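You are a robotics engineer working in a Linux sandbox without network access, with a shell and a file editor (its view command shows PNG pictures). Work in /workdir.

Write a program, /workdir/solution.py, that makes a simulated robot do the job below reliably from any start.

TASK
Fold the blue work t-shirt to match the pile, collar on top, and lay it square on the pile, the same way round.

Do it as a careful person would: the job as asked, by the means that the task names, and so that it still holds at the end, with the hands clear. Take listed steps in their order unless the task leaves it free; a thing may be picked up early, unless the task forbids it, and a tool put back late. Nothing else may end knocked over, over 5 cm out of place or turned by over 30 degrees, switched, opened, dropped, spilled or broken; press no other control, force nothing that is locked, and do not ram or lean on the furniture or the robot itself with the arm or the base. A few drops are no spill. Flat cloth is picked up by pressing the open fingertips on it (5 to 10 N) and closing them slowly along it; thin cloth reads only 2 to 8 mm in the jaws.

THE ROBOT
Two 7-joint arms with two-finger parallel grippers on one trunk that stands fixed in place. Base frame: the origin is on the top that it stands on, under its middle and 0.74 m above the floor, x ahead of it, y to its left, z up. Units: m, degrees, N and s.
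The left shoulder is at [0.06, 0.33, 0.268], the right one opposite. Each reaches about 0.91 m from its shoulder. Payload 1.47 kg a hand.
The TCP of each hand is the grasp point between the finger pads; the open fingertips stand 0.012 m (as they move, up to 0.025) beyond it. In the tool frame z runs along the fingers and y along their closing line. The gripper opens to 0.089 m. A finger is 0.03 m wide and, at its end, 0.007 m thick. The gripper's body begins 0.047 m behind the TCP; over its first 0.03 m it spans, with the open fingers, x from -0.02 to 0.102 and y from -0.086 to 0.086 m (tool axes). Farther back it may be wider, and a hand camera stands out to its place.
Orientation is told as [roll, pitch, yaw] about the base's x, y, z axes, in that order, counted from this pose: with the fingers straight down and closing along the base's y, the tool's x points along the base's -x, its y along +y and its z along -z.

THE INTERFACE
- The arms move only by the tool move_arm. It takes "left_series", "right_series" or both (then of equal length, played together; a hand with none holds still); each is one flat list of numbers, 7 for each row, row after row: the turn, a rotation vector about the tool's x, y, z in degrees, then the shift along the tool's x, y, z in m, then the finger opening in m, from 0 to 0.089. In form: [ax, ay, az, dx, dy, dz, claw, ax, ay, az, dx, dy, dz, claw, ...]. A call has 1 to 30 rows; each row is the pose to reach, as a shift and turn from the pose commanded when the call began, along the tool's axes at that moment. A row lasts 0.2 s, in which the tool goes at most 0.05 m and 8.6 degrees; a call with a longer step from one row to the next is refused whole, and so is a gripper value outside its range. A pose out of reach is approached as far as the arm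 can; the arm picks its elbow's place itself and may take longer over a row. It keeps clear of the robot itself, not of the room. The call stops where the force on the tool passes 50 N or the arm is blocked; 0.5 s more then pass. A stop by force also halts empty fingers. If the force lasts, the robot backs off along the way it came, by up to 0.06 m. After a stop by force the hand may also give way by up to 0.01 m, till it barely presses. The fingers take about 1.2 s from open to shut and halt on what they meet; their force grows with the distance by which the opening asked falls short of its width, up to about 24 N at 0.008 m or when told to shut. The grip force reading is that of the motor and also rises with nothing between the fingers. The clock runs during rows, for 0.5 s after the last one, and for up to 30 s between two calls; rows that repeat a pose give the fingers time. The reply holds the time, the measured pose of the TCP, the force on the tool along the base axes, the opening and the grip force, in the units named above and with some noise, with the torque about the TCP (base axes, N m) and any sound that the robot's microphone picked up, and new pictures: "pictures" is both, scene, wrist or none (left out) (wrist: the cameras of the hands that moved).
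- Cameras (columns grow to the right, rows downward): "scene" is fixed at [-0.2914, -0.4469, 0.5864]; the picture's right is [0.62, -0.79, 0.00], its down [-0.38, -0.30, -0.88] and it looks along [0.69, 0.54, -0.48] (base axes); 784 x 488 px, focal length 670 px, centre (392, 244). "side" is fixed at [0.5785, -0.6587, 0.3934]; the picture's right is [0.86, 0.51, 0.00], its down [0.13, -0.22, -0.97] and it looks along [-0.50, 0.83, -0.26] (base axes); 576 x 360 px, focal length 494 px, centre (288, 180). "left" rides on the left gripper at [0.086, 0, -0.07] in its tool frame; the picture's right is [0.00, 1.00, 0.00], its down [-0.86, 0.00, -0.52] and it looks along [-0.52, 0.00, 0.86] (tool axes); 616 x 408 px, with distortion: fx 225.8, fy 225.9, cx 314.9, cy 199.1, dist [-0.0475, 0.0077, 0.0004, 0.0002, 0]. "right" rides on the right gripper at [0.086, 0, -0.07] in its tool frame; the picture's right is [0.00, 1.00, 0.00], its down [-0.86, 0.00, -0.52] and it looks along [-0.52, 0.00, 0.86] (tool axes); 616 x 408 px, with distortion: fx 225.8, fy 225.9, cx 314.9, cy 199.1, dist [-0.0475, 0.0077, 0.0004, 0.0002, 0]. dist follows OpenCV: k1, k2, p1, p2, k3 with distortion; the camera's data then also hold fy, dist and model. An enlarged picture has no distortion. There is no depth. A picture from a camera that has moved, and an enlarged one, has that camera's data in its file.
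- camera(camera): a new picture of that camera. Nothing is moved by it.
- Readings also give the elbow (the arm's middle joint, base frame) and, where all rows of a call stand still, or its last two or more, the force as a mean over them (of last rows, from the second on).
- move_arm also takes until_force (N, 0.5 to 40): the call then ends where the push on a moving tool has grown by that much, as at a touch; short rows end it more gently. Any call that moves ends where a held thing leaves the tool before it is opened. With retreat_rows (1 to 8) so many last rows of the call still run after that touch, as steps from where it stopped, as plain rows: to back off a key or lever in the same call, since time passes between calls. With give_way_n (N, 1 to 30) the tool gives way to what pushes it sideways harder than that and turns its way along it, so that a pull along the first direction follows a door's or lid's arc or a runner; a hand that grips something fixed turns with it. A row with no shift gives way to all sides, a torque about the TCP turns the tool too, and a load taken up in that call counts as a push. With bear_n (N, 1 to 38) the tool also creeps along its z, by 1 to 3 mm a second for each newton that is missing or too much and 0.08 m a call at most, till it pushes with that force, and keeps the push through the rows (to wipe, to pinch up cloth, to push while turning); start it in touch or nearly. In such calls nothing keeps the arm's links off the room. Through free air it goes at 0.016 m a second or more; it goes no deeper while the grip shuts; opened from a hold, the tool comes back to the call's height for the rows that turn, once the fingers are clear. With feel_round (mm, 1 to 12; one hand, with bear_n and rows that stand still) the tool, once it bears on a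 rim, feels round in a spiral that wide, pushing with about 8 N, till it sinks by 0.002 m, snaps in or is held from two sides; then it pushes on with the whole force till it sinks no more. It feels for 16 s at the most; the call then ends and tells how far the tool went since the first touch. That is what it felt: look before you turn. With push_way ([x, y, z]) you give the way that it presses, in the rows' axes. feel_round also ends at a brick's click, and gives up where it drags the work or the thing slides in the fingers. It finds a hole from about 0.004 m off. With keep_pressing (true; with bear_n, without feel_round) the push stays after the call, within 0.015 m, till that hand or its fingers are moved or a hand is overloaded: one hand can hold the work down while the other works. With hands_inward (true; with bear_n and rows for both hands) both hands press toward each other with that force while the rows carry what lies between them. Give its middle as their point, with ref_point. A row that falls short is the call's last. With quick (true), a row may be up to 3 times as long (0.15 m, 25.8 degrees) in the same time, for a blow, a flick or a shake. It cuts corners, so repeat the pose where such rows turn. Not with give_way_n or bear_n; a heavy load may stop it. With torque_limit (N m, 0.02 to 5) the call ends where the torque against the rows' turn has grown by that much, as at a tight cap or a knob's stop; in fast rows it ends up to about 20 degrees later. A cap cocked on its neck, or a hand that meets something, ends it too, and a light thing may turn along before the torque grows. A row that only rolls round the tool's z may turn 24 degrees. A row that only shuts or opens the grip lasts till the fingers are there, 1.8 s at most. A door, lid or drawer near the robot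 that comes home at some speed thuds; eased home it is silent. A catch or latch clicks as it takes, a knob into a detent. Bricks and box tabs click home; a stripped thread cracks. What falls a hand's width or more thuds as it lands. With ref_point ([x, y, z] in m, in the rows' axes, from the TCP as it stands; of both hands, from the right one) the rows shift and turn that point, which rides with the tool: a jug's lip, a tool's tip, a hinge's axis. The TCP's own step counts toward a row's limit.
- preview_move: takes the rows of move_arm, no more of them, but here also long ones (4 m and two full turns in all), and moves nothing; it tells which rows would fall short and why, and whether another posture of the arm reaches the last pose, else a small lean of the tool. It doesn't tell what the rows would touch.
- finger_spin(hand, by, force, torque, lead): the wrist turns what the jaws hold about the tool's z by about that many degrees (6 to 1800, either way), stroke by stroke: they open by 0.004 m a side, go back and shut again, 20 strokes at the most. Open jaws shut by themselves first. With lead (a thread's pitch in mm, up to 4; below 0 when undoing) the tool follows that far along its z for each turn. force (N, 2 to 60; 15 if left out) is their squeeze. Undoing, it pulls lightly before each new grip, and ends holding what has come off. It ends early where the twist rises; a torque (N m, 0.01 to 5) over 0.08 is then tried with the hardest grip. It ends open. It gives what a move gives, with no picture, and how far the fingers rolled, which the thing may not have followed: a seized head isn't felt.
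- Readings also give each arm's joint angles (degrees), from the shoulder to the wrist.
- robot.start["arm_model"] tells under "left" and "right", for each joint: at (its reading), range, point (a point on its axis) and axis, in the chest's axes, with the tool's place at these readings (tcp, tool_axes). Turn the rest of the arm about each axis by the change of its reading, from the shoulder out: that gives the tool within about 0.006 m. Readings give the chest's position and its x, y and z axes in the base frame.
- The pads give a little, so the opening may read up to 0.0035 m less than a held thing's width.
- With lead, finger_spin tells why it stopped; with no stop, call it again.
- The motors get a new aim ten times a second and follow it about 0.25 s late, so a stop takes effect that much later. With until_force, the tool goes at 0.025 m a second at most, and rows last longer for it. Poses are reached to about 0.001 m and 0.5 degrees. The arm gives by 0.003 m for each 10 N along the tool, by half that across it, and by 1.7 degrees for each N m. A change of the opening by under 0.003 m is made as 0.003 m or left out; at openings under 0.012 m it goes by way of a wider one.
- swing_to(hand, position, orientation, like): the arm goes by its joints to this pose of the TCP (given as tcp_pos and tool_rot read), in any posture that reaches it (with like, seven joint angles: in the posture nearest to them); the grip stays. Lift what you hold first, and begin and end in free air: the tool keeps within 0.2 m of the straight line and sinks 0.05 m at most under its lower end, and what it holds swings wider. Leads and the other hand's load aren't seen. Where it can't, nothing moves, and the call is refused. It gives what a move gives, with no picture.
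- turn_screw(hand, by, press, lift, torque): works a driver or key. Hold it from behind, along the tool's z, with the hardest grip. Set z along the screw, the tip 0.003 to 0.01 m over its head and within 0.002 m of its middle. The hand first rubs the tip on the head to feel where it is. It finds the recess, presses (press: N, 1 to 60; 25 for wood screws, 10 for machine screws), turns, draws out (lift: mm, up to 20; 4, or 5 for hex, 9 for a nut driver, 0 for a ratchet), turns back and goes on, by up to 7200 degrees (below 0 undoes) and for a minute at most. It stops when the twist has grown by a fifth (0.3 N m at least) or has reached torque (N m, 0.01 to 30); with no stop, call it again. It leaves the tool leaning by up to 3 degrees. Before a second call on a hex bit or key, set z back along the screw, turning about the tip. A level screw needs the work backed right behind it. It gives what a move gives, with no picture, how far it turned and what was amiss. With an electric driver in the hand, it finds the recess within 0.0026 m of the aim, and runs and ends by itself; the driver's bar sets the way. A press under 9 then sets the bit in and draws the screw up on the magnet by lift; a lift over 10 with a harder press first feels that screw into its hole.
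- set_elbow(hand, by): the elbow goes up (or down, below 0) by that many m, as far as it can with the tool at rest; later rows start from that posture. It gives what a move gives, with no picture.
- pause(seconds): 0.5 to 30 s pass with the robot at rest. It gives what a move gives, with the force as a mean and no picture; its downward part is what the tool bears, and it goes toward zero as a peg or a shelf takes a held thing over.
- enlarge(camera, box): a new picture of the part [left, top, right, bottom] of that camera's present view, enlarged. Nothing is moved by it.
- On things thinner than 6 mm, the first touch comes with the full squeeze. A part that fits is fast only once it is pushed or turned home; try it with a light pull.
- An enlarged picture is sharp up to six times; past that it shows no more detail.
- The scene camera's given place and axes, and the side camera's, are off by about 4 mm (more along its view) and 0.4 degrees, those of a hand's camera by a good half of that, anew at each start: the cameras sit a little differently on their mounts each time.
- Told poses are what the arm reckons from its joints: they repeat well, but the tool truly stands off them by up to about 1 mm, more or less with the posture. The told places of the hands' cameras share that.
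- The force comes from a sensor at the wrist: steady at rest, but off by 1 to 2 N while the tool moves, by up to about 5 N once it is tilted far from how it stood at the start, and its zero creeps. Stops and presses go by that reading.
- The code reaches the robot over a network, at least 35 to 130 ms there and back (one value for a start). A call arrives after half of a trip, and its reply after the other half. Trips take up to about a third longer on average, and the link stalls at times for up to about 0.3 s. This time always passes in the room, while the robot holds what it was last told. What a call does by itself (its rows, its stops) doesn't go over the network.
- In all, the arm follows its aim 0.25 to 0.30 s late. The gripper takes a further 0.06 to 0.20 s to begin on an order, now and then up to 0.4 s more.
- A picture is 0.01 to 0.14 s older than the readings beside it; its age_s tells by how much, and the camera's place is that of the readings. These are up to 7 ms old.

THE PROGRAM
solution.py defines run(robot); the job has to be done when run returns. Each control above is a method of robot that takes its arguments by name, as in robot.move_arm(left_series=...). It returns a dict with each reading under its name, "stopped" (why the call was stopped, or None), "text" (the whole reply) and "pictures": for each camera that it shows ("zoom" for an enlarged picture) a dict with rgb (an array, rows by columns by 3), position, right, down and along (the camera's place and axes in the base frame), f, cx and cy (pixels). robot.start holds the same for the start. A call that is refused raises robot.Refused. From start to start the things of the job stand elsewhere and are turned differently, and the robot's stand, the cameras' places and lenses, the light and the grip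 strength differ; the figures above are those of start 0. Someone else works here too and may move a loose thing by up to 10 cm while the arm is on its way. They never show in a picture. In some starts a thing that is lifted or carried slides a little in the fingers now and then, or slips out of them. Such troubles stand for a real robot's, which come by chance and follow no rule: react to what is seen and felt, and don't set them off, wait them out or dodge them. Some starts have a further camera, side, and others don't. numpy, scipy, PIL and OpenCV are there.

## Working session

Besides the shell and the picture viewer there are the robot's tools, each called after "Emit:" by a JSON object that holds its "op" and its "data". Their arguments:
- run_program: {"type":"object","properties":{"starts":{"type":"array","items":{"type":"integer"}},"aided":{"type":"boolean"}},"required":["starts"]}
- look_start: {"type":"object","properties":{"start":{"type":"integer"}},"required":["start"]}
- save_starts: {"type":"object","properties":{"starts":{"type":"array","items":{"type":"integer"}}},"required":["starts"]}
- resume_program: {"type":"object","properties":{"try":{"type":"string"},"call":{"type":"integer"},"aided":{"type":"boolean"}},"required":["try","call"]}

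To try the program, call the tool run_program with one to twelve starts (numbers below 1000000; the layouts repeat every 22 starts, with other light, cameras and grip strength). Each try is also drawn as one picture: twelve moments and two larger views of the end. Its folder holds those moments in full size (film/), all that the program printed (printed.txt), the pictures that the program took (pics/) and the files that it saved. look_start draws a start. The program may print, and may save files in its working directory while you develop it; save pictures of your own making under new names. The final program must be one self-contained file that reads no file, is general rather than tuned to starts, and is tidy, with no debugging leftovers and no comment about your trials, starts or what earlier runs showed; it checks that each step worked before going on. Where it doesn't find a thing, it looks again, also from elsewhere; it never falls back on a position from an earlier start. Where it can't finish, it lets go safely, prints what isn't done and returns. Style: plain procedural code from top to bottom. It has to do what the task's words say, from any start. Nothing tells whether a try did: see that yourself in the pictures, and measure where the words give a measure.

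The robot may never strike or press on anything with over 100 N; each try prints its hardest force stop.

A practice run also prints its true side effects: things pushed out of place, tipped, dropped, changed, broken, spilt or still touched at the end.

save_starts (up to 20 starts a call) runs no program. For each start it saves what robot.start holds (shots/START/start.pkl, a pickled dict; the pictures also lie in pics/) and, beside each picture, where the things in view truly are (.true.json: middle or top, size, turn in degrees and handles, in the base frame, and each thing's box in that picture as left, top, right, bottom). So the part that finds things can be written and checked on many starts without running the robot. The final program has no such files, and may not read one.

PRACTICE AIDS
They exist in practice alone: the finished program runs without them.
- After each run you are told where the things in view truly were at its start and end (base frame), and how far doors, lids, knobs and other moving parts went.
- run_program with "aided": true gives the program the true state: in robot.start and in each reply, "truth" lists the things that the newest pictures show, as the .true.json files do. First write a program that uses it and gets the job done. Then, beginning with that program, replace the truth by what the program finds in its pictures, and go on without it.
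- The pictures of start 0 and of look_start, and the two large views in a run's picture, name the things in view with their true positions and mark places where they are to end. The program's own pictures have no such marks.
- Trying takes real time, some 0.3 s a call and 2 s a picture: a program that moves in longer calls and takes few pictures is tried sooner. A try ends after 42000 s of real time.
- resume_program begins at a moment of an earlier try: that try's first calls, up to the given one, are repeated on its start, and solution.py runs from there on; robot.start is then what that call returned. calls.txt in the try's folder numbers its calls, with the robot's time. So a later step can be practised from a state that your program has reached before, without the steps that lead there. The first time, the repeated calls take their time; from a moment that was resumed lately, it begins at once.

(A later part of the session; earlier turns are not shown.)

```bash
cd /workdir; mkdir -p tools view; cat > tools/ov.py <<'E'
import pickle, json, glob, numpy as np, cv2
for i in range(40):
    th={}
    for f in glob.glob(f'shots/{i}/pics/*.true.json'):
        for t in json.load(open(f))['things']:
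            th[(t['name'],tuple(t.get('centre',t.get('top',[]))))]=t
    d=pickle.load(open(f'shots/{i}/start.pkl','rb'))
    print(i, list(d['pictures']), d['chest position'], d['arm_model']['left']['point'][0], d['pictures']['scene']['position'])
    for k,t in th.items():
        print('    ',{a:b for a,b in t.items() if a not in('box','corners','own_corners','tilt')})
for g in range(4):
    rows=[]
    for i in range(g*6,g*6+6):
        d=pickle.load(open(f'shots/{i}/start.pkl','rb'))
        ims=[]
        for c in ['scene','side','right','left']:
            im=d['pictures'][c]['rgb'] if c in d['pictures'] else np.zeros((10,10,3),np.uint8)
            im=cv2.resize(im,(450,290),interpolation=cv2.INTER_AREA)
            ims.append(im)
        r=np.hstack(ims).copy(); cv2.putText(r,str(i),(5,25),0,1,(255,0,0),2); rows.append(r)
    cv2.imwrite(f'view/ov{g}.jpg',np.vstack(rows)[...,::-1])
E
python3 tools/ov.py | head -120; python3 -V; python3 -c "
import pkgutil; print([m.name for m in pkgutil.iter_modules() if 'site-packages' in str(m.module_finder)])"
```

```text
0 ['scene', 'right', 'left', 'side'] [0.0001, 0.0, 0.2682] [0.06, 0.33, 0.0] [-0.2914 -0.4469  0.5864]
     {'name': 'blue work t-shirt', 'centre': [0.246, -0.046, 0.019], 'top_z': 0.066, 'lies_open': 0.3, 'neck': [0.156, -0.067, 0.015]}
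1 ['scene', 'right', 'left', 'side'] [-0.0001, -0.0, 0.268] [0.06, 0.33, 0.0] [ 0.9024 -0.1506  0.6726]
     {'name': 'blue work t-shirt', 'centre': [0.218, 0.029, 0.022], 'top_z': 0.094, 'lies_open': 0.28, 'neck': [0.208, 0.021, 0.047]}
     {'name': 'folded work t-shirt', 'centre': [0.596, -0.427, 0.049], 'size': [0.286, 0.372, 0.02], 'yaw': 127.0, 'foot_top_z': [0.039, 0.059]}
     {'name': 'folded work t-shirt', 'centre': [0.58, -0.424, 0.029], 'size': [0.286, 0.372, 0.02], 'yaw': 129.0, 'foot_top_z': [0.016, 0.041]}
     {'name': 'folded work t-shirt', 'centre': [0.58, -0.432, 0.009], 'size': [0.286, 0.372, 0.02], 'yaw': 126.0, 'foot_top_z': [-0.004, 0.022]}
2 ['scene', 'right', 'left', 'side'] [-0.0, -0.0, 0.2679] [0.06, 0.33, 0.0] [-0.1096  0.4735  0.8217]
     {'name': 'blue work t-shirt', 'centre': [0.234, -0.007, 0.019], 'top_z': 0.067, 'lies_open': 0.3, 'neck': [0.345, -0.014, 0.011]}
     {'name': 'folded work t-shirt', 'centre': [0.225, 0.575, 0.049], 'size': [0.286, 0.372, 0.02], 'yaw': -95.0, 'foot_top_z': [0.039, 0.059]}
     {'name': 'folded work t-shirt', 'centre': [0.234, 0.564, 0.029], 'size': [0.286, 0.372, 0.02], 'yaw': -94.0, 'foot_top_z': [0.016, 0.041]}
3 ['scene', 'right', 'left', 'side'] [0.0, -0.0, 0.2681] [0.06, 0.33, 0.0] [0.6436 0.6455 0.7128]
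     {'name': 'blue work t-shirt', 'centre': [0.293, 0.327, 0.019], 'top_z': 0.072, 'lies_open': 0.3, 'neck': [0.209, 0.361, 0.034]}
     {'name': 'folded work t-shirt', 'centre': [0.362, -0.247, 0.049], 'size': [0.286, 0.372, 0.02], 'yaw': 95.0, 'foot_top_z': [0.039, 0.059]}
     {'name': 'folded work t-shirt', 'centre': [0.353, -0.249, 0.029], 'size': [0.286, 0.372, 0.02], 'yaw': 96.0, 'foot_top_z': [0.016, 0.041]}
     {'name': 'folded work t-shirt', 'centre': [0.347, -0.253, 0.009], 'size': [0.286, 0.372, 0.02], 'yaw': 93.0, 'foot_top_z': [-0.004, 0.022]}
4 ['scene', 'right', 'left', 'side'] [-0.0, 0.0, 0.268] [0.06, 0.33, 0.0] [ 0.6176 -0.2424  0.6274]
     {'name': 'blue work t-shirt', 'centre': [0.273, 0.305, 0.019], 'top_z': 0.085, 'lies_open': 0.29, 'neck': [0.236, 0.299, 0.039]}
     {'name': 'folded work t-shirt', 'centre': [0.37, -0.26, 0.049], 'size': [0.286, 0.372, 0.02], 'yaw': 88.0, 'foot_top_z': [0.039, 0.059]}
     {'name': 'folded work t-shirt', 'centre': [0.36, -0.254, 0.029], 'size': [0.286, 0.372, 0.02], 'yaw': 90.0, 'foot_top_z': [0.016, 0.041]}
5 ['scene', 'right', 'left', 'side'] [0.0, -0.0001, 0.268] [0.06, 0.33, 0.0] [0.8691 0.0256 0.7424]
     {'name': 'blue work t-shirt', 'centre': [0.28, 0.023, 0.019], 'top_z': 0.06, 'lies_open': 0.31, 'neck': [0.206, -0.06, 0.002]}
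     {'name': 'folded work t-shirt', 'centre': [0.547, -0.457, 0.049], 'size': [0.286, 0.372, 0.02], 'yaw': 142.0, 'foot_top_z': [0.039, 0.059]}
     {'name': 'folded work t-shirt', 'centre': [0.542, -0.464, 0.029], 'size': [0.286, 0.372, 0.02], 'yaw': 143.0, 'foot_top_z': [0.016, 0.041]}
     {'name': 'folded work t-shirt', 'centre': [0.544, -0.473, 0.009], 'size': [0.286, 0.372, 0.02], 'yaw': 141.0, 'foot_top_z': [-0.004, 0.022]}
6 ['scene', 'right', 'left', 'side'] [-0.0, 0.0001, 0.268] [0.06, 0.33, 0.0] [ 0.6679 -0.1288  0.7803]
     {'name': 'blue work t-shirt', 'centre': [0.207, -0.007, 0.019], 'top_z': 0.071, 'lies_open': 0.3, 'neck': [0.122, 0.013, 0.03]}
7 ['scene', 'right', 'left', 'side'] [-0.0, 0.0, 0.268] [0.06, 0.33, 0.0] [ 0.7454 -0.0219  0.6733]
     {'name': 'blue work t-shirt', 'centre': [0.222, 0.047, 0.019], 'top_z': 0.072, 'lies_open': 0.3, 'neck': [0.305, 0.033, 0.038]}
8 ['scene', 'right', 'left', 'side'] [0.0, -0.0, 0.268] [0.06, 0.33, 0.0] [0.7849 0.5432 0.6209]
     {'name': 'blue work t-shirt', 'centre': [0.283, 0.324, 0.018], 'top_z': 0.062, 'lies_open': 0.31, 'neck': [0.196, 0.368, 0.018]}
     {'name': 'folded work t-shirt', 'centre': [0.351, -0.26, 0.049], 'size': [0.286, 0.372, 0.02], 'yaw': 98.0, 'foot_top_z': [0.039, 0.059]}
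     {'name': 'folded work t-shirt', 'centre': [0.342, -0.261, 0.029], 'size': [0.286, 0.372, 0.02], 'yaw': 99.0, 'foot_top_z': [0.016, 0.041]}
9 ['scene', 'right', 'left', 'side'] [0.0002, 0.0001, 0.2679] [0.06, 0.33, 0.0] [ 0.3908 -0.5596  0.6501]
     {'name': 'blue work t-shirt', 'centre': [0.245, -0.028, 0.02], 'top_z': 0.084, 'lies_open': 0.29, 'neck': [0.22, -0.032, 0.048]}
     {'name': 'folded work t-shirt', 'centre': [0.641, -0.33, 0.049], 'size': [0.286, 0.372, 0.02], 'yaw': 134.0, 'foot_top_z': [0.039, 0.059]}
     {'name': 'folded work t-shirt', 'centre': [0.631, -0.333, 0.029], 'size': [0.286, 0.372, 0.02], 'yaw': 135.0, 'foot_top_z': [0.016, 0.041]}
10 ['scene', 'right', 'left', 'side'] [-0.0, -0.0002, 0.2681] [0.06, 0.33, 0.0] [ 0.6658 -0.0313  0.7408]
     {'name': 'blue work t-shirt', 'centre': [0.273, -0.003, 0.02], 'top_z': 0.081, 'lies_open': 0.28, 'neck': [0.24, 0.03, 0.058]}
11 ['scene', 'right', 'left', 'side'] [0.0, -0.0001, 0.268] [0.06, 0.33, 0.0] [0.8557 0.0417 0.6856]
     {'name': 'blue work t-shirt', 'centre': [0.277, 0.023, 0.019], 'top_z': 0.076, 'lies_open': 0.29, 'neck': [0.2, -0.002, 0.041]}
     {'name': 'folded work t-shirt', 'centre': [0.582, -0.392, 0.049], 'size': [0.286, 0.372, 0.02], 'yaw': 129.0, 'foot_top_z': [0.039, 0.059]}
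     {'name': 'folded work t-shirt', 'centre': [0.567, -0.39, 0.029], 'size': [0.286, 0.372, 0.02], 'yaw': 130.0, 'foot_top_z': [0.016, 0.041]}
     {'name': 'folded work t-shirt', 'centre': [0.566, -0.397, 0.009], 'size': [0.286, 0.372, 0.02], 'yaw': 127.0, 'foot_top_z': [-0.004, 0.022]}
12 ['scene', 'right', 'left', 'side'] [-0.0001, -0.0001, 0.2679] [0.06, 0.33, 0.0] [ 0.967  -0.1137  0.5904]
     {'name': 'blue work t-shirt', 'centre': [0.26, 0.023, 0.019], 'top_z': 0.059, 'lies_open': 0.3, 'neck': [0.177, -0.057, 0.005]}
     {'name': 'folded work t-shirt', 'centre': [0.559, -0.438, 0.049], 'size': [0.286, 0.372, 0.02], 'yaw': 128.0, 'foot_top_z': [0.039, 0.059]}
     {'name': 'folded work t-shirt', 'centre': [0.544, -0.436, 0.029], 'size': [0.286, 0.372, 0.02], 'yaw': 129.0, 'foot_top_z': [0.016, 0.041]}
     {'name': 'folded work t-shirt', 'centre': [0.543, -0.443, 0.009], 'size': [0.286, 0.372, 0.02], 'yaw': 126.0, 'foot_top_z': [-0.004, 0.022]}
13 ['scene', 'right', 'left', 'side'] [-0.0, -0.0002, 0.2681] [0.06, 0.33, 0.0] [0.7547 0.3474 0.7318]
     {'name': 'blue work t-shirt', 'centre': [0.313, 0.324, 0.018], 'top_z': 0.063, 'lies_open': 0.31, 'neck': [0.225, 0.324, 0.028]}
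     {'name': 'folded work t-shirt', 'centre': [0.366, -0.266, 0.049], 'size': [0.286, 0.372, 0.02], 'yaw': 85.0, 'foot_top_z': [0.039, 0.059]}
     {'name': 'folded work t-shirt', 'centre': [0.356, -0.255, 0.029], 'size': [0.286, 0.372, 0.02], 'yaw': 86.0, 'foot_top_z': [0.016, 0.041]}
     {'name': 'folded work t-shirt', 'centre': [0.351, -0.257, 0.009], 'size': [0.286, 0.372, 0.02], 'yaw': 83.0, 'foot_top_z': [-0.004, 0.022]}
14 ['scene', 'right', 'left', 'side'] [-0.0001, -0.0001, 0.268] [0.06, 0.33, 0.0] [0.7447 0.4578 0.7544]
     {'name': 'blue work t-shirt', 'centre': [0.303, 0.267, 0.019], 'top_z': 0.065, 'lies_open': 0.29, 'neck': [0.208, 0.256, 0.018]}
     {'name': 'folded work t-shirt', 'centre': [0.367, -0.236, 0.049], 'size': [0.286, 0.372, 0.02], 'yaw': 88.0, 'foot_top_z': [0.039, 0.059]}
     {'name': 'folded work t-shirt', 'centre': [0.356, -0.23, 0.029], 'size': [0.286, 0.372, 0.02], 'yaw': 89.0, 'foot_top_z': [0.016, 0.041]}
     {'name': 'folded work t-shirt', 'centre': [0.351, -0.233, 0.009], 'size': [0.286, 0.372, 0.02], 'yaw': 87.0, 'foot_top_z': [-0.004, 0.022]}
15 ['scene', 'right', 'left', 'side'] [0.0, 0.0, 0.2681] [0.06, 0.33, 0.0] [ 0.8028 -0.1051  0.7364]
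     {'name': 'blue work t-shirt', 'centre': [0.209, 0.049, 0.02], 'top_z': 0.088, 'lies_open': 0.29, 'neck': [0.186, 0.021, 0.041]}
     {'name': 'folded work t-shirt', 'centre': [0.558, -0.352, 0.049], 'size': [0.286, 0.372, 0.02], 'yaw': 140.0, 'foot_top_z': [0.039, 0.059]}
     {'name': 'folded work t-shirt', 'centre': [0.553, -0.36, 0.029], 'size': [0.286, 0.372, 0.02], 'yaw': 141.0, 'foot_top_z': [0.016, 0.041]}
     {'name': 'folded work t-shirt', 'centre': [0.551, -0.366, 0.009], 'size': [0.286, 0.372, 0.02], 'yaw': 138.0, 'foot_top_z': [-0.004, 0.022]}
16 ['scene', 'right', 'left', 'side'] [0.0001, -0.0001, 0.268] [0.06, 0.33, 0.0] [0.9043 0.1452 0.6264]
     {'name': 'blue work t-shirt', 'centre': [0.152, -0.049, 0.02], 'top_z': 0.09, 'lies_open': 0.28, 'neck': [0.134, -0.036, 0.041]}
     {'name': 'folded work t-shirt', 'centre': [0.528, -0.394, 0.049], 'size': [0.286, 0.372, 0.02], 'yaw': 124.0, 'foot_top_z': [0.039, 0.059]}
     {'name': 'folded work t-shirt', 'centre': [0.514, -0.39, 0.029], 'size': [0.286, 0.372, 0.02], 'yaw': 125.0, 'foot_top_z': [0.016, 0.041]}
     {'name': 'folded work t-shirt', 'centre': [0.516, -0.4, 0.009], 'size': [0.286, 0.372, 0.02], 'yaw': 123.0, 'foot_top_z': [-0.004, 0.022]}
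17 ['scene', 'right', 'left', 'side'] [0.0001, 0.0, 0.2681] [0.06, 0.33, 0.0] [-0.2525  0.3426  0.7706]
     {'name': 'blue work t-shirt', 'centre': [0.206, 0.053, 0.02], 'top_z': 0.076, 'lies_open': 0.29, 'neck': [0.229, 0.014, 0.047]}
     {'name': 'folded work t-shirt', 'centre': [0.251, 0.57, 0.049], 'size': [0.286, 0.372, 0.02], 'yaw': -85.0, 'foot_top_z': [0.039, 0.059]}
     {'name': 'folded work t-shirt', 'centre': [0.26, 0.572, 0.029], 'size': [0.286, 0.372, 0.02], 'yaw': -84.0, 'foot_top_z': [0.016, 0.041]}
     {'name': 'folded work t-shirt', 'centre': [0.265, 0.576, 0.009], 'size': [0.286, 0.372, 0.02], 'yaw': -87.0, 'foot_top_z': [-0.004, 0.022]}
18 ['scene', 'right', 'left', 'side'] [0.0001, 0.0, 0.2682] [0.06, 0.33, 0.0] [0.7966 0.0804 0.6729]
     {'name': 'blue work t-shirt', 'centre': [0.189, 0.013, 0.02], 'top_z': 0.076, 'lies_open': 0.28, 'neck': [0.171, 0.004, 0.042]}
19 ['scene', 'right', 'left', 'side'] [-0.0001, -0.0002, 0.2681] [0.06, 0.33, 0.0] [0.0567 0.4248 0.8025]
     {'name': 'blue work t-shirt', 'centre': [0.299, 0.019, 0.019], 'top_z': 0.067, 'lies_open': 0.3, 'neck': [0.226, -0.053, 0.008]}
     {'name': 'folded work t-shirt', 'centre': [0.563, -0.407, 0.049], 'size': [0.286, 0.372, 0.02], 'yaw': 139.0, 'foot_top_z': [0.039, 0.059]}
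     {'name': 'folded work t-shirt', 'centre': [0.557, -0.414, 0.029], 'size': [0.286, 0.372, 0.02], 'yaw': 140.0, 'foot_top_z': [0.016, 0.041]}
     {'name': 'folded work t-shirt', 'centre': [0.556, -0.421, 0.009], 'size': [0.286, 0.372, 0.02], 'yaw': 137.0, 'foot_top_z': [-0.004, 0.022]}
20 ['scene', 'right', 'left', 'side'] [-0.0001, -0.0001, 0.268] [0.06, 0.33, 0.0] [0.7327 0.6262 0.6898]
     {'name': 'blue work t-shirt', 'centre': [0.35, 0.254, 0.019], 'top_z': 0.064, 'lies_open': 0.3, 'neck': [0.255, 0.235, 0.01]}
     {'name': 'folded work t-shirt', 'centre': [0.355, -0.235, 0.049], 'size': [0.286, 0.372, 0.02], 'yaw': 99.0, 'foot_top_z': [0.039, 0.059]}
     {'name': 'folded work t-shirt', 'centre': [0.346, -0.234, 0.029], 'size': [0.286, 0.372, 0.02], 'yaw': 100.0, 'foot_top_z': [0.016, 0.041]}
     {'name': 'folded work t-shirt', 'centre': [0.341, -0.244, 0.009], 'size': [0.286, 0.372, 0.02], 'yaw': 98.0, 'foot_top_z': [-0.004, 0.022]}
21 ['scene', 'right', 'left', 'side'] [0.0, 0.0001, 0.2679] [0.06, 0.33, 0.0] [0.821  0.2259 0.729 ]
     {'name': 'blue work t-shirt', 'centre': [0.296, 0.019, 0.019], 'top_z': 0.062, 'lies_open': 0.29, 'neck': [0.222, -0.03, 0.035]}
     {'name': 'folded work t-shirt', 'centre': [0.54, -0.445, 0.049], 'size': [0.286, 0.372, 0.02], 'yaw': 123.0, 'foot_top_z': [0.039, 0.059]}
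     {'name': 'folded work t-shirt', 'centre': [0.527, -0.443, 0.029], 'size': [0.286, 0.372, 0.02], 'yaw': 124.0, 'foot_top_z': [0.016, 0.041]}
     {'name': 'folded work t-shirt', 'centre': [0.528, -0.452, 0.009], 'size': [0.286, 0.372, 0.02], 'yaw': 121.0, 'foot_top_z': [-0.004, 0.022]}
22 ['scene', 'right', 'left', 'side'] [-0.0, -0.0, 0.2681] [0.06, 0.33, 0.0] [0.7079 0.0272 0.7576]
     {'name': 'blue work t-shirt', 'centre': [0.246, -0.046, 0.019], 'top_z': 0.066, 'lies_open': 0.3, 'neck': [0.156, -0.067, 0.015]}
23 ['scene', 'right', 'left', 'side'] [0.0002, -0.0002, 0.2679] [0.06, 0.33, 0.0] [ 0.8964 -0.1201  0.6148]
     {'name': 'blue work t-shirt', 'centre': [0.218, 0.029, 0.022], 'top_z': 0.094, 'lies_open': 0.28, 'neck': [0.208, 0.021, 0.047]}
24 ['scene', 'right', 'left', 'side'] [0.0001, 0.0001, 0.268] [0.06, 0.33, 0.0] [-0.1907  0.391   0.7878]
     {'name': 'blue work t-shirt', 'centre': [0.234, -0.008, 0.019], 'top_z': 0.067, 'lies_open': 0.3, 'neck': [0.345, -0.014, 0.011]}
25 ['scene', 'right', 'left', 'side'] [-0.0001, 0.0001, 0.268] [0.06, 0.33, 0.0] [0.8664 0.324  0.6273]
     {'name': 'blue work t-shirt', 'centre': [0.293, 0.327, 0.019], 'top_z': 0.072, 'lies_open': 0.3, 'neck': [0.209, 0.361, 0.034]}
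     {'name': 'folded work t-shirt', 'centre': [0.362, -0.247, 0.049], 'size': [0.286, 0.372, 0.02], 'yaw': 95.0, 'foot_top_z': [0.039, 0.059]}
     {'name': 'folded work t-shirt', 'centre': [0.353, -0.249, 0.029], 'size': [0.286, 0.372, 0.02], 'yaw': 96.0, 'foot_top_z': [0.016, 0.041]}
26 ['scene', 'right', 'left', 'side'] [0.0002, -0.0, 0.268] [0.06, 0.33, 0.0] [0.7275 0.6165 0.5779]
     {'name': 'blue work t-shirt', 'centre': [0.273, 0.305, 0.019], 'top_z': 0.085, 'lies_open': 0.29, 'neck': [0.236, 0.299, 0.039]}
     {'name': 'folded work t-shirt', 'centre': [0.37, -0.26, 0.049], 'size': [0.286, 0.372, 0.02], 'yaw': 88.0, 'foot_top_z': [0.039, 0.059]}
     {'name': 'folded work t-shirt', 'centre': [0.36, -0.254, 0.029], 'size': [0.286, 0.372, 0.02], 'yaw': 90.0, 'foot_top_z': [0.016, 0.041]}
27 ['scene', 'right', 'left', 'side'] [-0.0002, 0.0, 0.2681] [0.06, 0.33, 0.0] [1.1275 0.2829 0.864 ]
     {'name': 'blue work t-shirt', 'centre': [0.28, 0.023, 0.019], 'top_z': 0.06, 'lies_open': 0.31, 'neck': [0.206, -0.06, 0.002]}
     {'name': 'folded work t-shirt', 'centre': [0.547, -0.457, 0.049], 'size': [0.286, 0.372, 0.02], 'yaw': 142.0, 'foot_top_z': [0.039, 0.059]}
28 ['scene', 'right', 'left', 'side'] [0.0001, -0.0001, 0.2681] [0.06, 0.33, 0.0] [-0.1049  0.3055  0.7674]
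     {'name': 'blue work t-shirt', 'centre': [0.207, -0.007, 0.019], 'top_z': 0.071, 'lies_open': 0.3, 'neck': [0.122, 0.013, 0.03]}
29 ['scene', 'right', 'left', 'side'] [0.0001, -0.0, 0.2681] [0.06, 0.33, 0.0] [-0.3     0.415   0.6326]
     {'name': 'blue work t-shirt', 'centre': [0.222, 0.047, 0.019], 'top_z': 0.072, 'lies_open': 0.3, 'neck': [0.305, 0.033, 0.038]}
30 ['scene', 'right', 'left', 'side'] [-0.0001, -0.0002, 0.2679] [0.06, 0.33, 0.0] [0.9527 0.177  0.6334]
     {'name': 'blue work t-shirt', 'centre': [0.283, 0.324, 0.018], 'top_z': 0.062, 'lies_open': 0.31, 'neck': [0.196, 0.368, 0.018]}
     {'name': 'folded work t-shirt', 'centre': [0.351, -0.26, 0.049], 'size': [0.286, 0.372, 0.02], 'yaw': 98.0, 'foot_top_z': [0.039, 0.059]}
     {'name': 'folded work t-shirt', 'centre': [0.342, -0.261, 0.029], 'size': [0.286, 0.372, 0.02], 'yaw': 99.0, 'foot_top_z': [0.016, 0.041]}
     {'name': 'folded work t-shirt', 'centre': [0.337, -0.27, 0.009], 'size': [0.286, 0.372, 0.02], 'yaw': 96.0, 'foot_top_z': [-0.004, 0.022]}
31 ['scene', 'right', 'left', 'side'] [0.0001, 0.0001, 0.268] [0.06, 0.33, 0.0] [ 0.8631 -0.1359  0.6387]
     {'name': 'blue work t-shirt', 'centre': [0.245, -0.028, 0.02], 'top_z': 0.084, 'lies_open': 0.29, 'neck': [0.22, -0.032, 0.048]}
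     {'name': 'folded work t-shirt', 'centre': [0.641, -0.33, 0.049], 'size': [0.286, 0.372, 0.02], 'yaw': 134.0, 'foot_top_z': [0.039, 0.059]}
Python 3.13.15
['OpenGL', 'PIL', 'absl', 'etils', 'fsspec', 'glfw', 'importlib_resources', 'mujoco', 'numpy', 'scipy', 'typing_extensions', 'zipp']Exception ignored on flushing sys.stdout:
BrokenPipeError: [Errno 32] Broken pipe
```

View /workdir/view/ov0.jpg

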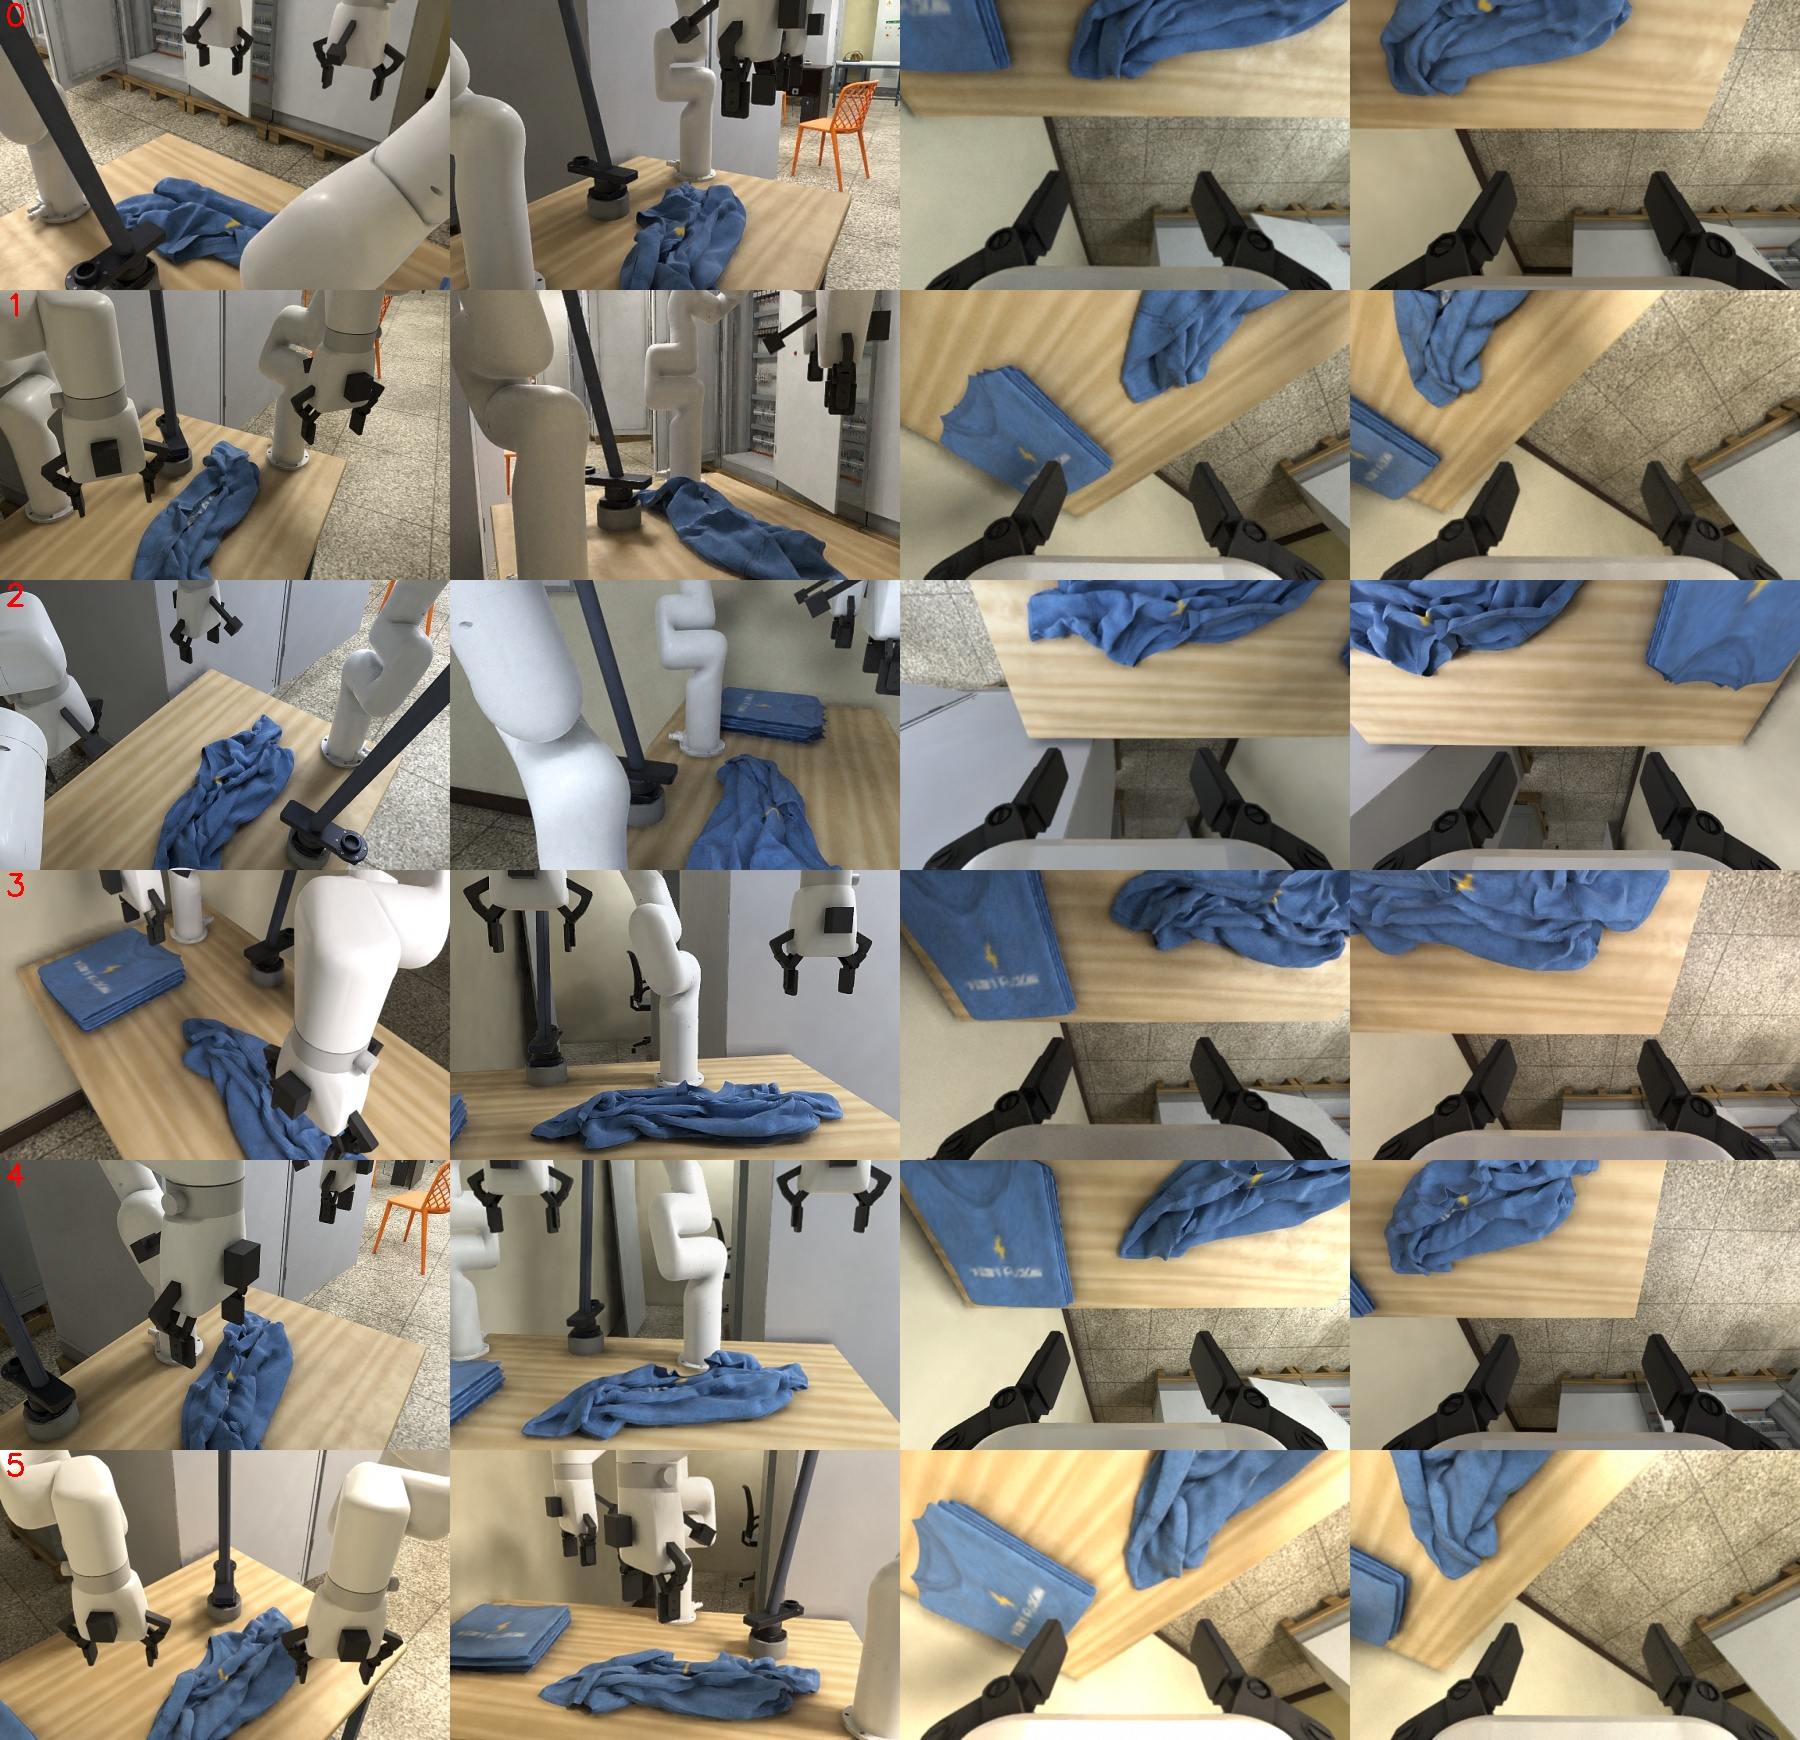

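View /workdir/view/ov1.jpg

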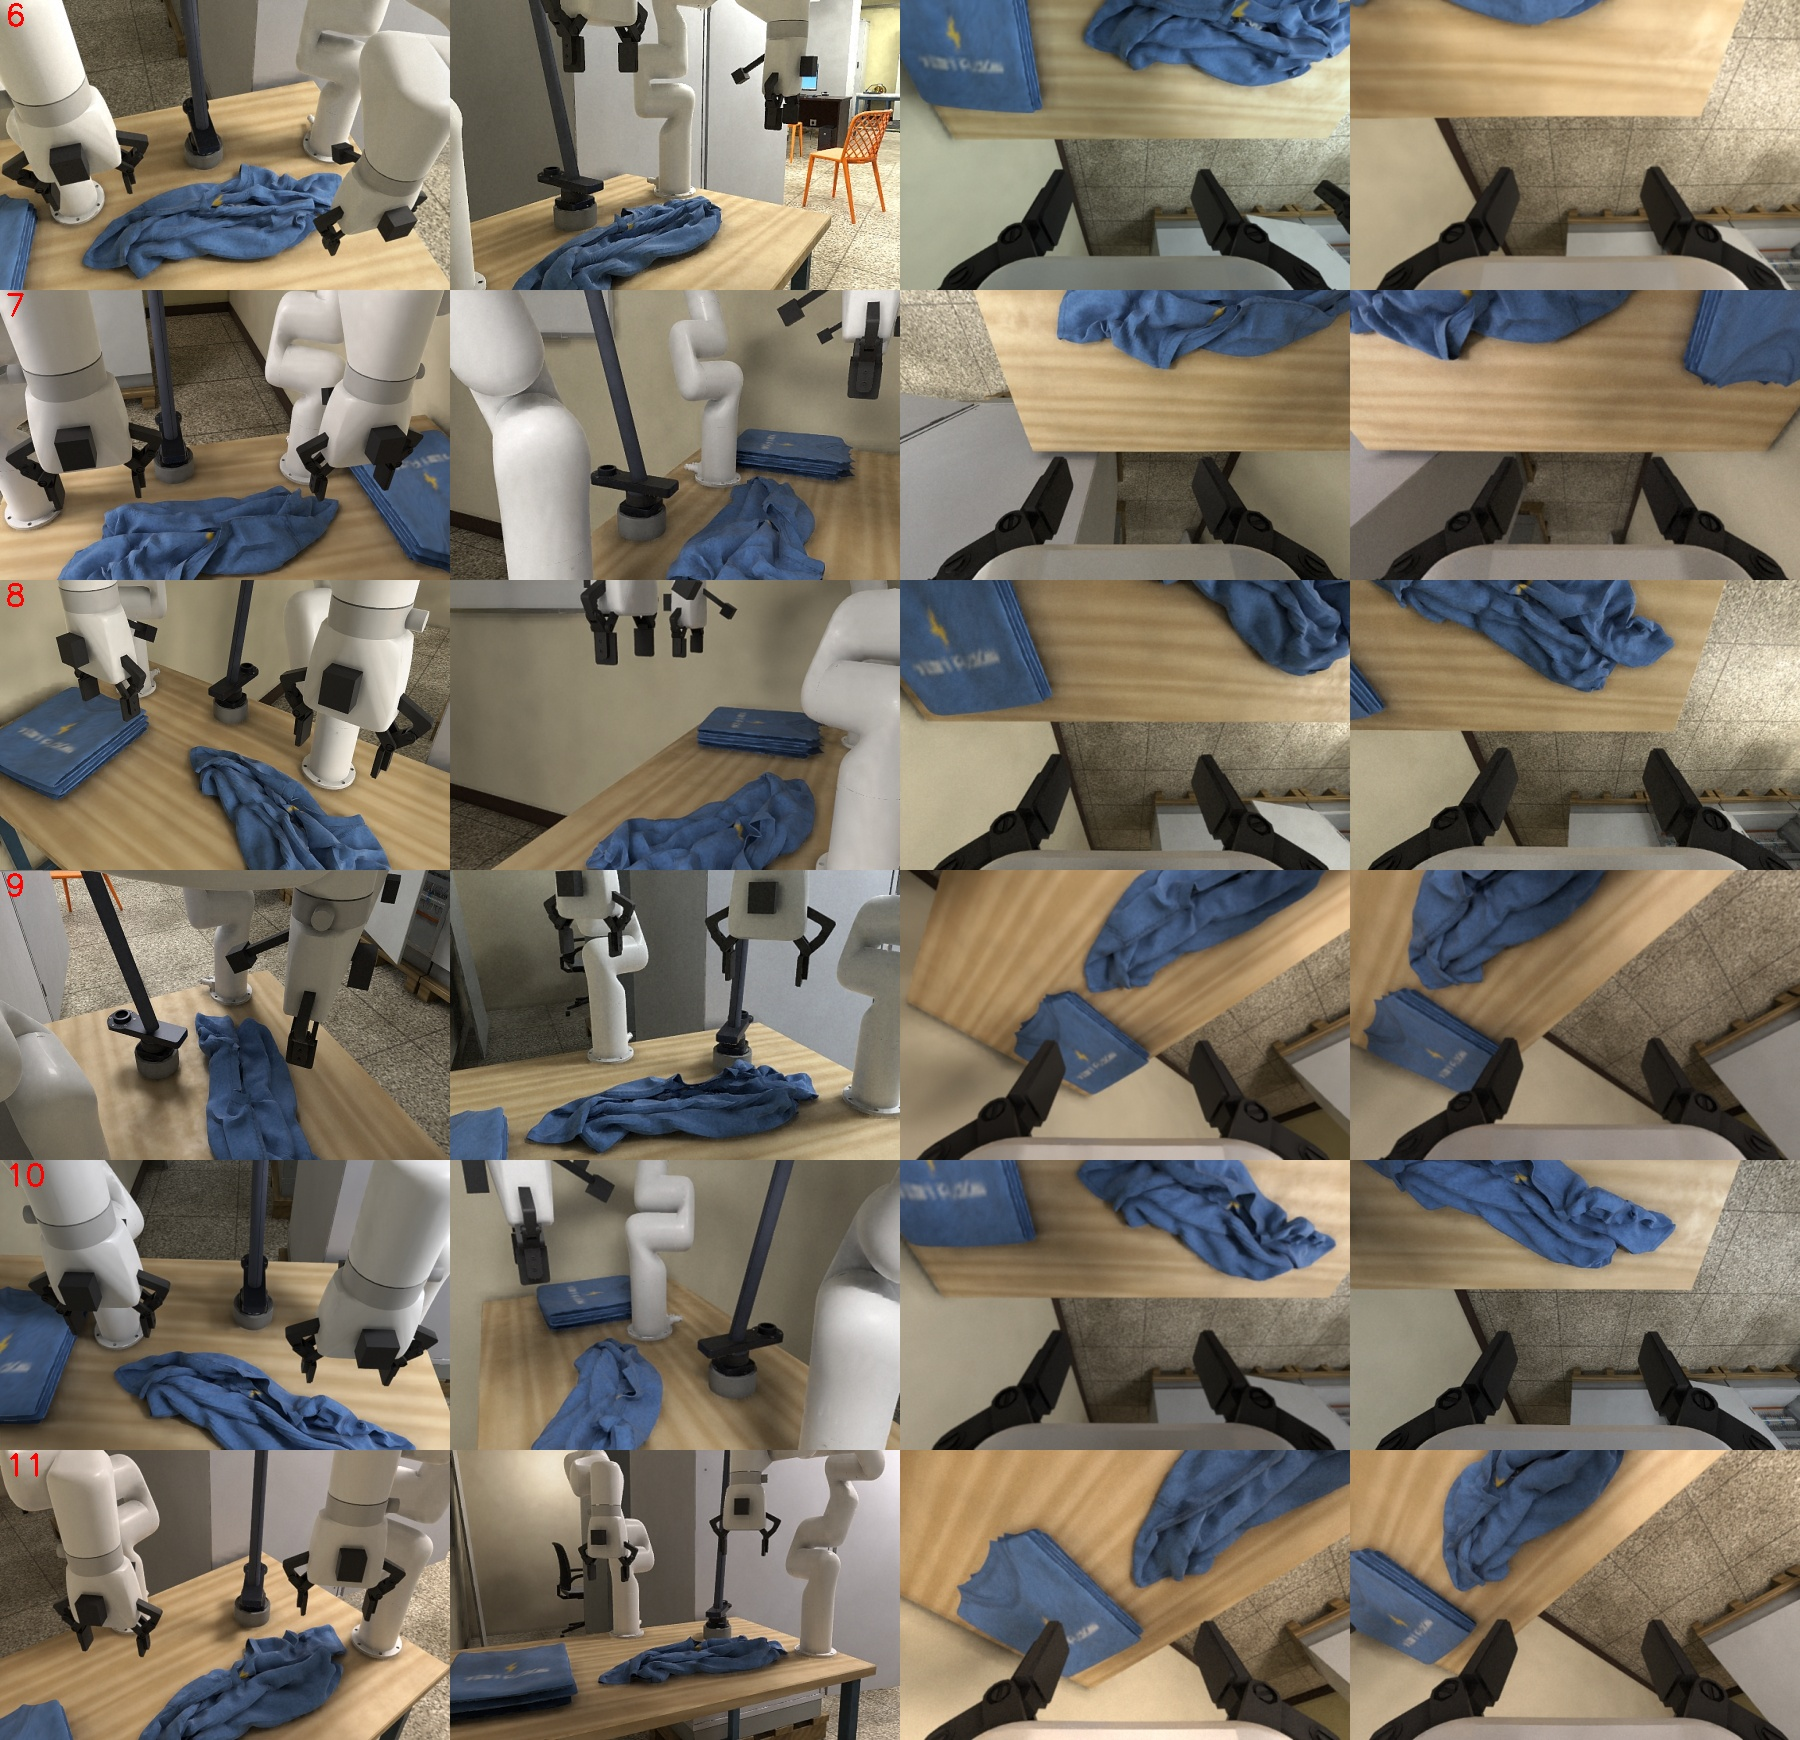

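```bash
cd /workdir; python3 -c "
import mujoco; print(mujoco.__version__)
import json,numpy as np
for i in range(22):
    t=[t for t in json.load(open(f'shots/{i}/pics/000_scene.true.json'))['things'] if t['name'].startswith('blue')][0]
    print(i,t['centre'],t['neck'],t['own_corners'])
"
```

```text
3.10.0
0 [0.246, -0.046, 0.019] [0.156, -0.067, 0.015] [[0.33, -0.265, 0.002], [0.164, 0.165, 0.001], [0.09, 0.211, 0.021], [0.361, -0.33, 0.013]]
1 [0.218, 0.029, 0.022] [0.208, 0.021, 0.047] [[0.403, -0.118, 0.002], [0.044, 0.171, 0.002], [-0.056, 0.157, 0.02], [0.461, -0.167, 0.009]]
2 [0.234, -0.007, 0.019] [0.345, -0.014, 0.011] [[0.213, 0.228, 0.002], [0.253, -0.237, 0.002], [0.309, -0.301, 0.017], [0.197, 0.288, 0.016]]
3 [0.293, 0.327, 0.019] [0.209, 0.361, 0.034] [[0.279, 0.09, 0.002], [0.301, 0.55, 0.002], [0.243, 0.627, 0.018], [0.28, 0.023, 0.012]]
4 [0.273, 0.305, 0.019] [0.236, 0.299, 0.039] [[0.363, 0.087, 0.002], [0.182, 0.511, 0.002], [0.101, 0.564, 0.023], [0.399, 0.023, 0.018]]
5 [0.28, 0.023, 0.019] [0.206, -0.06, 0.002] [[0.471, -0.121, 0.002], [0.089, 0.144, 0.002], [0.005, 0.136, 0.01], [0.536, -0.15, 0.01]]
6 [0.207, -0.007, 0.019] [0.122, 0.013, 0.03] [[0.198, -0.244, 0.002], [0.221, 0.219, 0.001], [0.162, 0.295, 0.017], [0.202, -0.311, 0.015]]
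7 [0.222, 0.047, 0.019] [0.305, 0.033, 0.038] [[0.221, 0.281, 0.002], [0.236, -0.181, 0.002], [0.296, -0.239, 0.013], [0.207, 0.347, 0.017]]
8 [0.283, 0.324, 0.018] [0.196, 0.368, 0.018] [[0.195, 0.105, 0.002], [0.36, 0.537, 0.002], [0.333, 0.622, 0.02], [0.182, 0.035, 0.015]]
9 [0.245, -0.028, 0.02] [0.22, -0.032, 0.048] [[0.379, -0.221, 0.002], [0.113, 0.156, 0.002], [0.023, 0.175, 0.022], [0.424, -0.281, 0.011]]
10 [0.273, -0.003, 0.02] [0.24, 0.03, 0.058] [[0.187, -0.225, 0.002], [0.351, 0.211, 0.002], [0.321, 0.3, 0.016], [0.175, -0.293, 0.017]]
11 [0.277, 0.023, 0.019] [0.2, -0.002, 0.041] [[0.437, -0.15, 0.002], [0.125, 0.192, 0.001], [0.034, 0.2, 0.019], [0.487, -0.193, 0.016]]
12 [0.26, 0.023, 0.019] [0.177, -0.057, 0.005] [[0.441, -0.123, 0.002], [0.079, 0.161, 0.002], [-0.006, 0.16, 0.012], [0.504, -0.163, 0.016]]
13 [0.313, 0.324, 0.018] [0.225, 0.324, 0.028] [[0.339, 0.09, 0.002], [0.289, 0.549, 0.002], [0.209, 0.615, 0.016], [0.354, 0.012, 0.017]]
14 [0.303, 0.267, 0.019] [0.208, 0.256, 0.018] [[0.358, 0.037, 0.002], [0.239, 0.482, 0.002], [0.175, 0.544, 0.02], [0.387, -0.026, 0.011]]
15 [0.209, 0.049, 0.02] [0.186, 0.021, 0.041] [[0.403, -0.088, 0.002], [0.021, 0.173, 0.002], [-0.078, 0.17, 0.024], [0.463, -0.129, 0.013]]
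16 [0.152, -0.049, 0.02] [0.134, -0.036, 0.041] [[0.238, -0.27, 0.002], [0.073, 0.162, 0.002], [-0.023, 0.212, 0.017], [0.254, -0.346, 0.016]]
17 [0.206, 0.053, 0.02] [0.229, 0.014, 0.047] [[0.295, 0.269, 0.002], [0.121, -0.157, 0.001], [0.153, -0.241, 0.017], [0.324, 0.34, 0.012]]
18 [0.189, 0.013, 0.02] [0.171, 0.004, 0.042] [[0.353, -0.155, 0.002], [0.022, 0.168, 0.002], [-0.076, 0.173, 0.013], [0.418, -0.188, 0.017]]
19 [0.299, 0.019, 0.019] [0.226, -0.053, 0.008] [[0.481, -0.129, 0.002], [0.118, 0.157, 0.002], [0.023, 0.153, 0.015], [0.543, -0.164, 0.017]]
20 [0.35, 0.254, 0.019] [0.255, 0.235, 0.01] [[0.436, 0.036, 0.002], [0.262, 0.463, 0.002], [0.183, 0.512, 0.012], [0.463, -0.031, 0.015]]
21 [0.296, 0.019, 0.019] [0.222, -0.03, 0.035] [[0.477, -0.129, 0.002], [0.116, 0.16, 0.002], [0.027, 0.151, 0.016], [0.534, -0.164, 0.017]]
```

```bash
cd /workdir; mkdir -p dev; cat > dev/base.py <<'E'
import time, pickle
import numpy as np
import cv2
from scipy.spatial.transform import Rotation as Rot

HANDS = ("left", "right")
DOWN = np.diag([-1.0, 1.0, -1.0])
S = {}

def rpy(r, p, y):
    return Rot.from_euler("xyz", [r, p, y], degrees=True).as_matrix() @ DOWN

def note(r):
    S["last"] = r
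    for h in HANDS:
        if h + "_tcp_pos" in r:
            S[h] = (np.array(r[h + "_tcp_pos"], float), rpy(*r[h + "_tool_rot"]))
    return r

def begin(robot):
    S["robot"] = robot
    note(robot.start)
    S["claw"] = {h: (0.0 if robot.start[h + "_gripper_width"] < 0.012 else min(0.089, robot.start[h + "_gripper_width"])) for h in HANDS}
    S["n"] = 0

def play(paths, **kw):
    """paths: hand -> list of (pos, R, claw) rows"""
    n = len(next(iter(paths.values())))
    r = None
    for a in range(0, n, 30):
        args = {}
        for h, rows in paths.items():
            p0, R0 = S[h]
            out = []
            for p, R, c in rows[a:a + 30]:
                out += list(Rot.from_matrix(R0.T @ R).as_rotvec(degrees=True)) + list(R0.T @ (p - p0)) + [c]
                S["claw"][h] = c
            args[h + "_series"] = [float(v) for v in out]
        r = note(S["robot"].move_arm(**args, **kw))
        if r["stopped"]:
            print("stopped:", r["stopped"])
            break
    return r

def go(left=None, right=None, step=0.04, turn=7.0, claw=None, hold=0, **kw):
    tg = {h: t for h, t in (("left", left), ("right", right)) if t is not None}
    n = 1
    for h, (p, R) in tg.items():
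        p0, R0 = S[h]
        R = R0 if R is None else R
        tg[h] = (np.array(p, float), R)
        n = max(n, int(np.ceil(np.linalg.norm(p - p0) / step)), int(np.ceil(np.degrees(Rot.from_matrix(R0.T @ R).magnitude()) / turn)))
    paths = {}
    for h, (p, R) in tg.items():
        p0, R0 = S[h]
        v = Rot.from_matrix(R0.T @ R).as_rotvec()
        c = S["claw"][h] if claw is None else claw
        paths[h] = [(p0 + (p - p0) * t, R0 @ Rot.from_rotvec(v * t).as_matrix(), c) for t in list(np.arange(1, n + 1) / n) + [1.0] * hold]
    return play(paths, **kw)

def state(tag=""):
    r = S["last"]
    print(tag, "t=%.1f" % r["time"], "wall=%.0f" % (time.time() % 100000), *["| %s %s %s w=%s F=%s q=%s" % (h[0], r[h + "_tcp_pos"], r[h + "_tool_rot"], r[h + "_gripper_width"], r[h + "_ft_force"], [int(q) for q in r[h + "_joint angles"]]) for h in HANDS])
    for t in r.get("truth", []) or []:
        if t["name"].startswith("blue"):
            print("    truth", {k: v for k, v in t.items() if k not in ("name", "box", "corners")})
            break

def snap(cam, tag, box=None):
    r = S["robot"].camera(camera=cam) if box is None else S["robot"].enlarge(camera=cam, box=box)
    p = r["pictures"]["zoom" if box is not None else cam]
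    q = dict(p); q["truth"] = r.get("truth"); q["hands"] = {h: S[h] for h in HANDS}
    q["rgb"] = cv2.imencode(".png", p["rgb"])[1]
    pickle.dump(q, open("%s.pkl" % tag, "wb"))
    for t in r.get("truth", []) or []:
        if t["name"].startswith("blue"):
            print("    truth", tag, {k: v for k, v in t.items() if k not in ("name", "box", "corners")})
            S["truth"] = t
            break
    return p
E
cat > dev/e1.py <<'E'

def run(robot):
    begin(robot)
    state("start")
    go(left=([0.36, 0.22, 0.45], rpy(0, 0, 90)), right=([0.36, -0.22, 0.45], rpy(0, 0, -90)))
    state("a")
    r = go(left=([0.40, 0.2, 0.55], rpy(0, 31, 180)), right=([0.40, -0.2, 0.55], rpy(0, 31, 180)))
    state("b")
    print(r["text"]); print(r.keys())
    for h in HANDS:
        snap(h, "top_" + h)
        p = snap(h, "zoom_" + h, [154, 60, 462, 264])
        print({k: (v if k != "rgb" else v.shape) for k, v in p.items()})
    snap("scene", "scene")
    state("c")
E
cat dev/base.py dev/e1.py > solution.py
```

```text
(no output)
```

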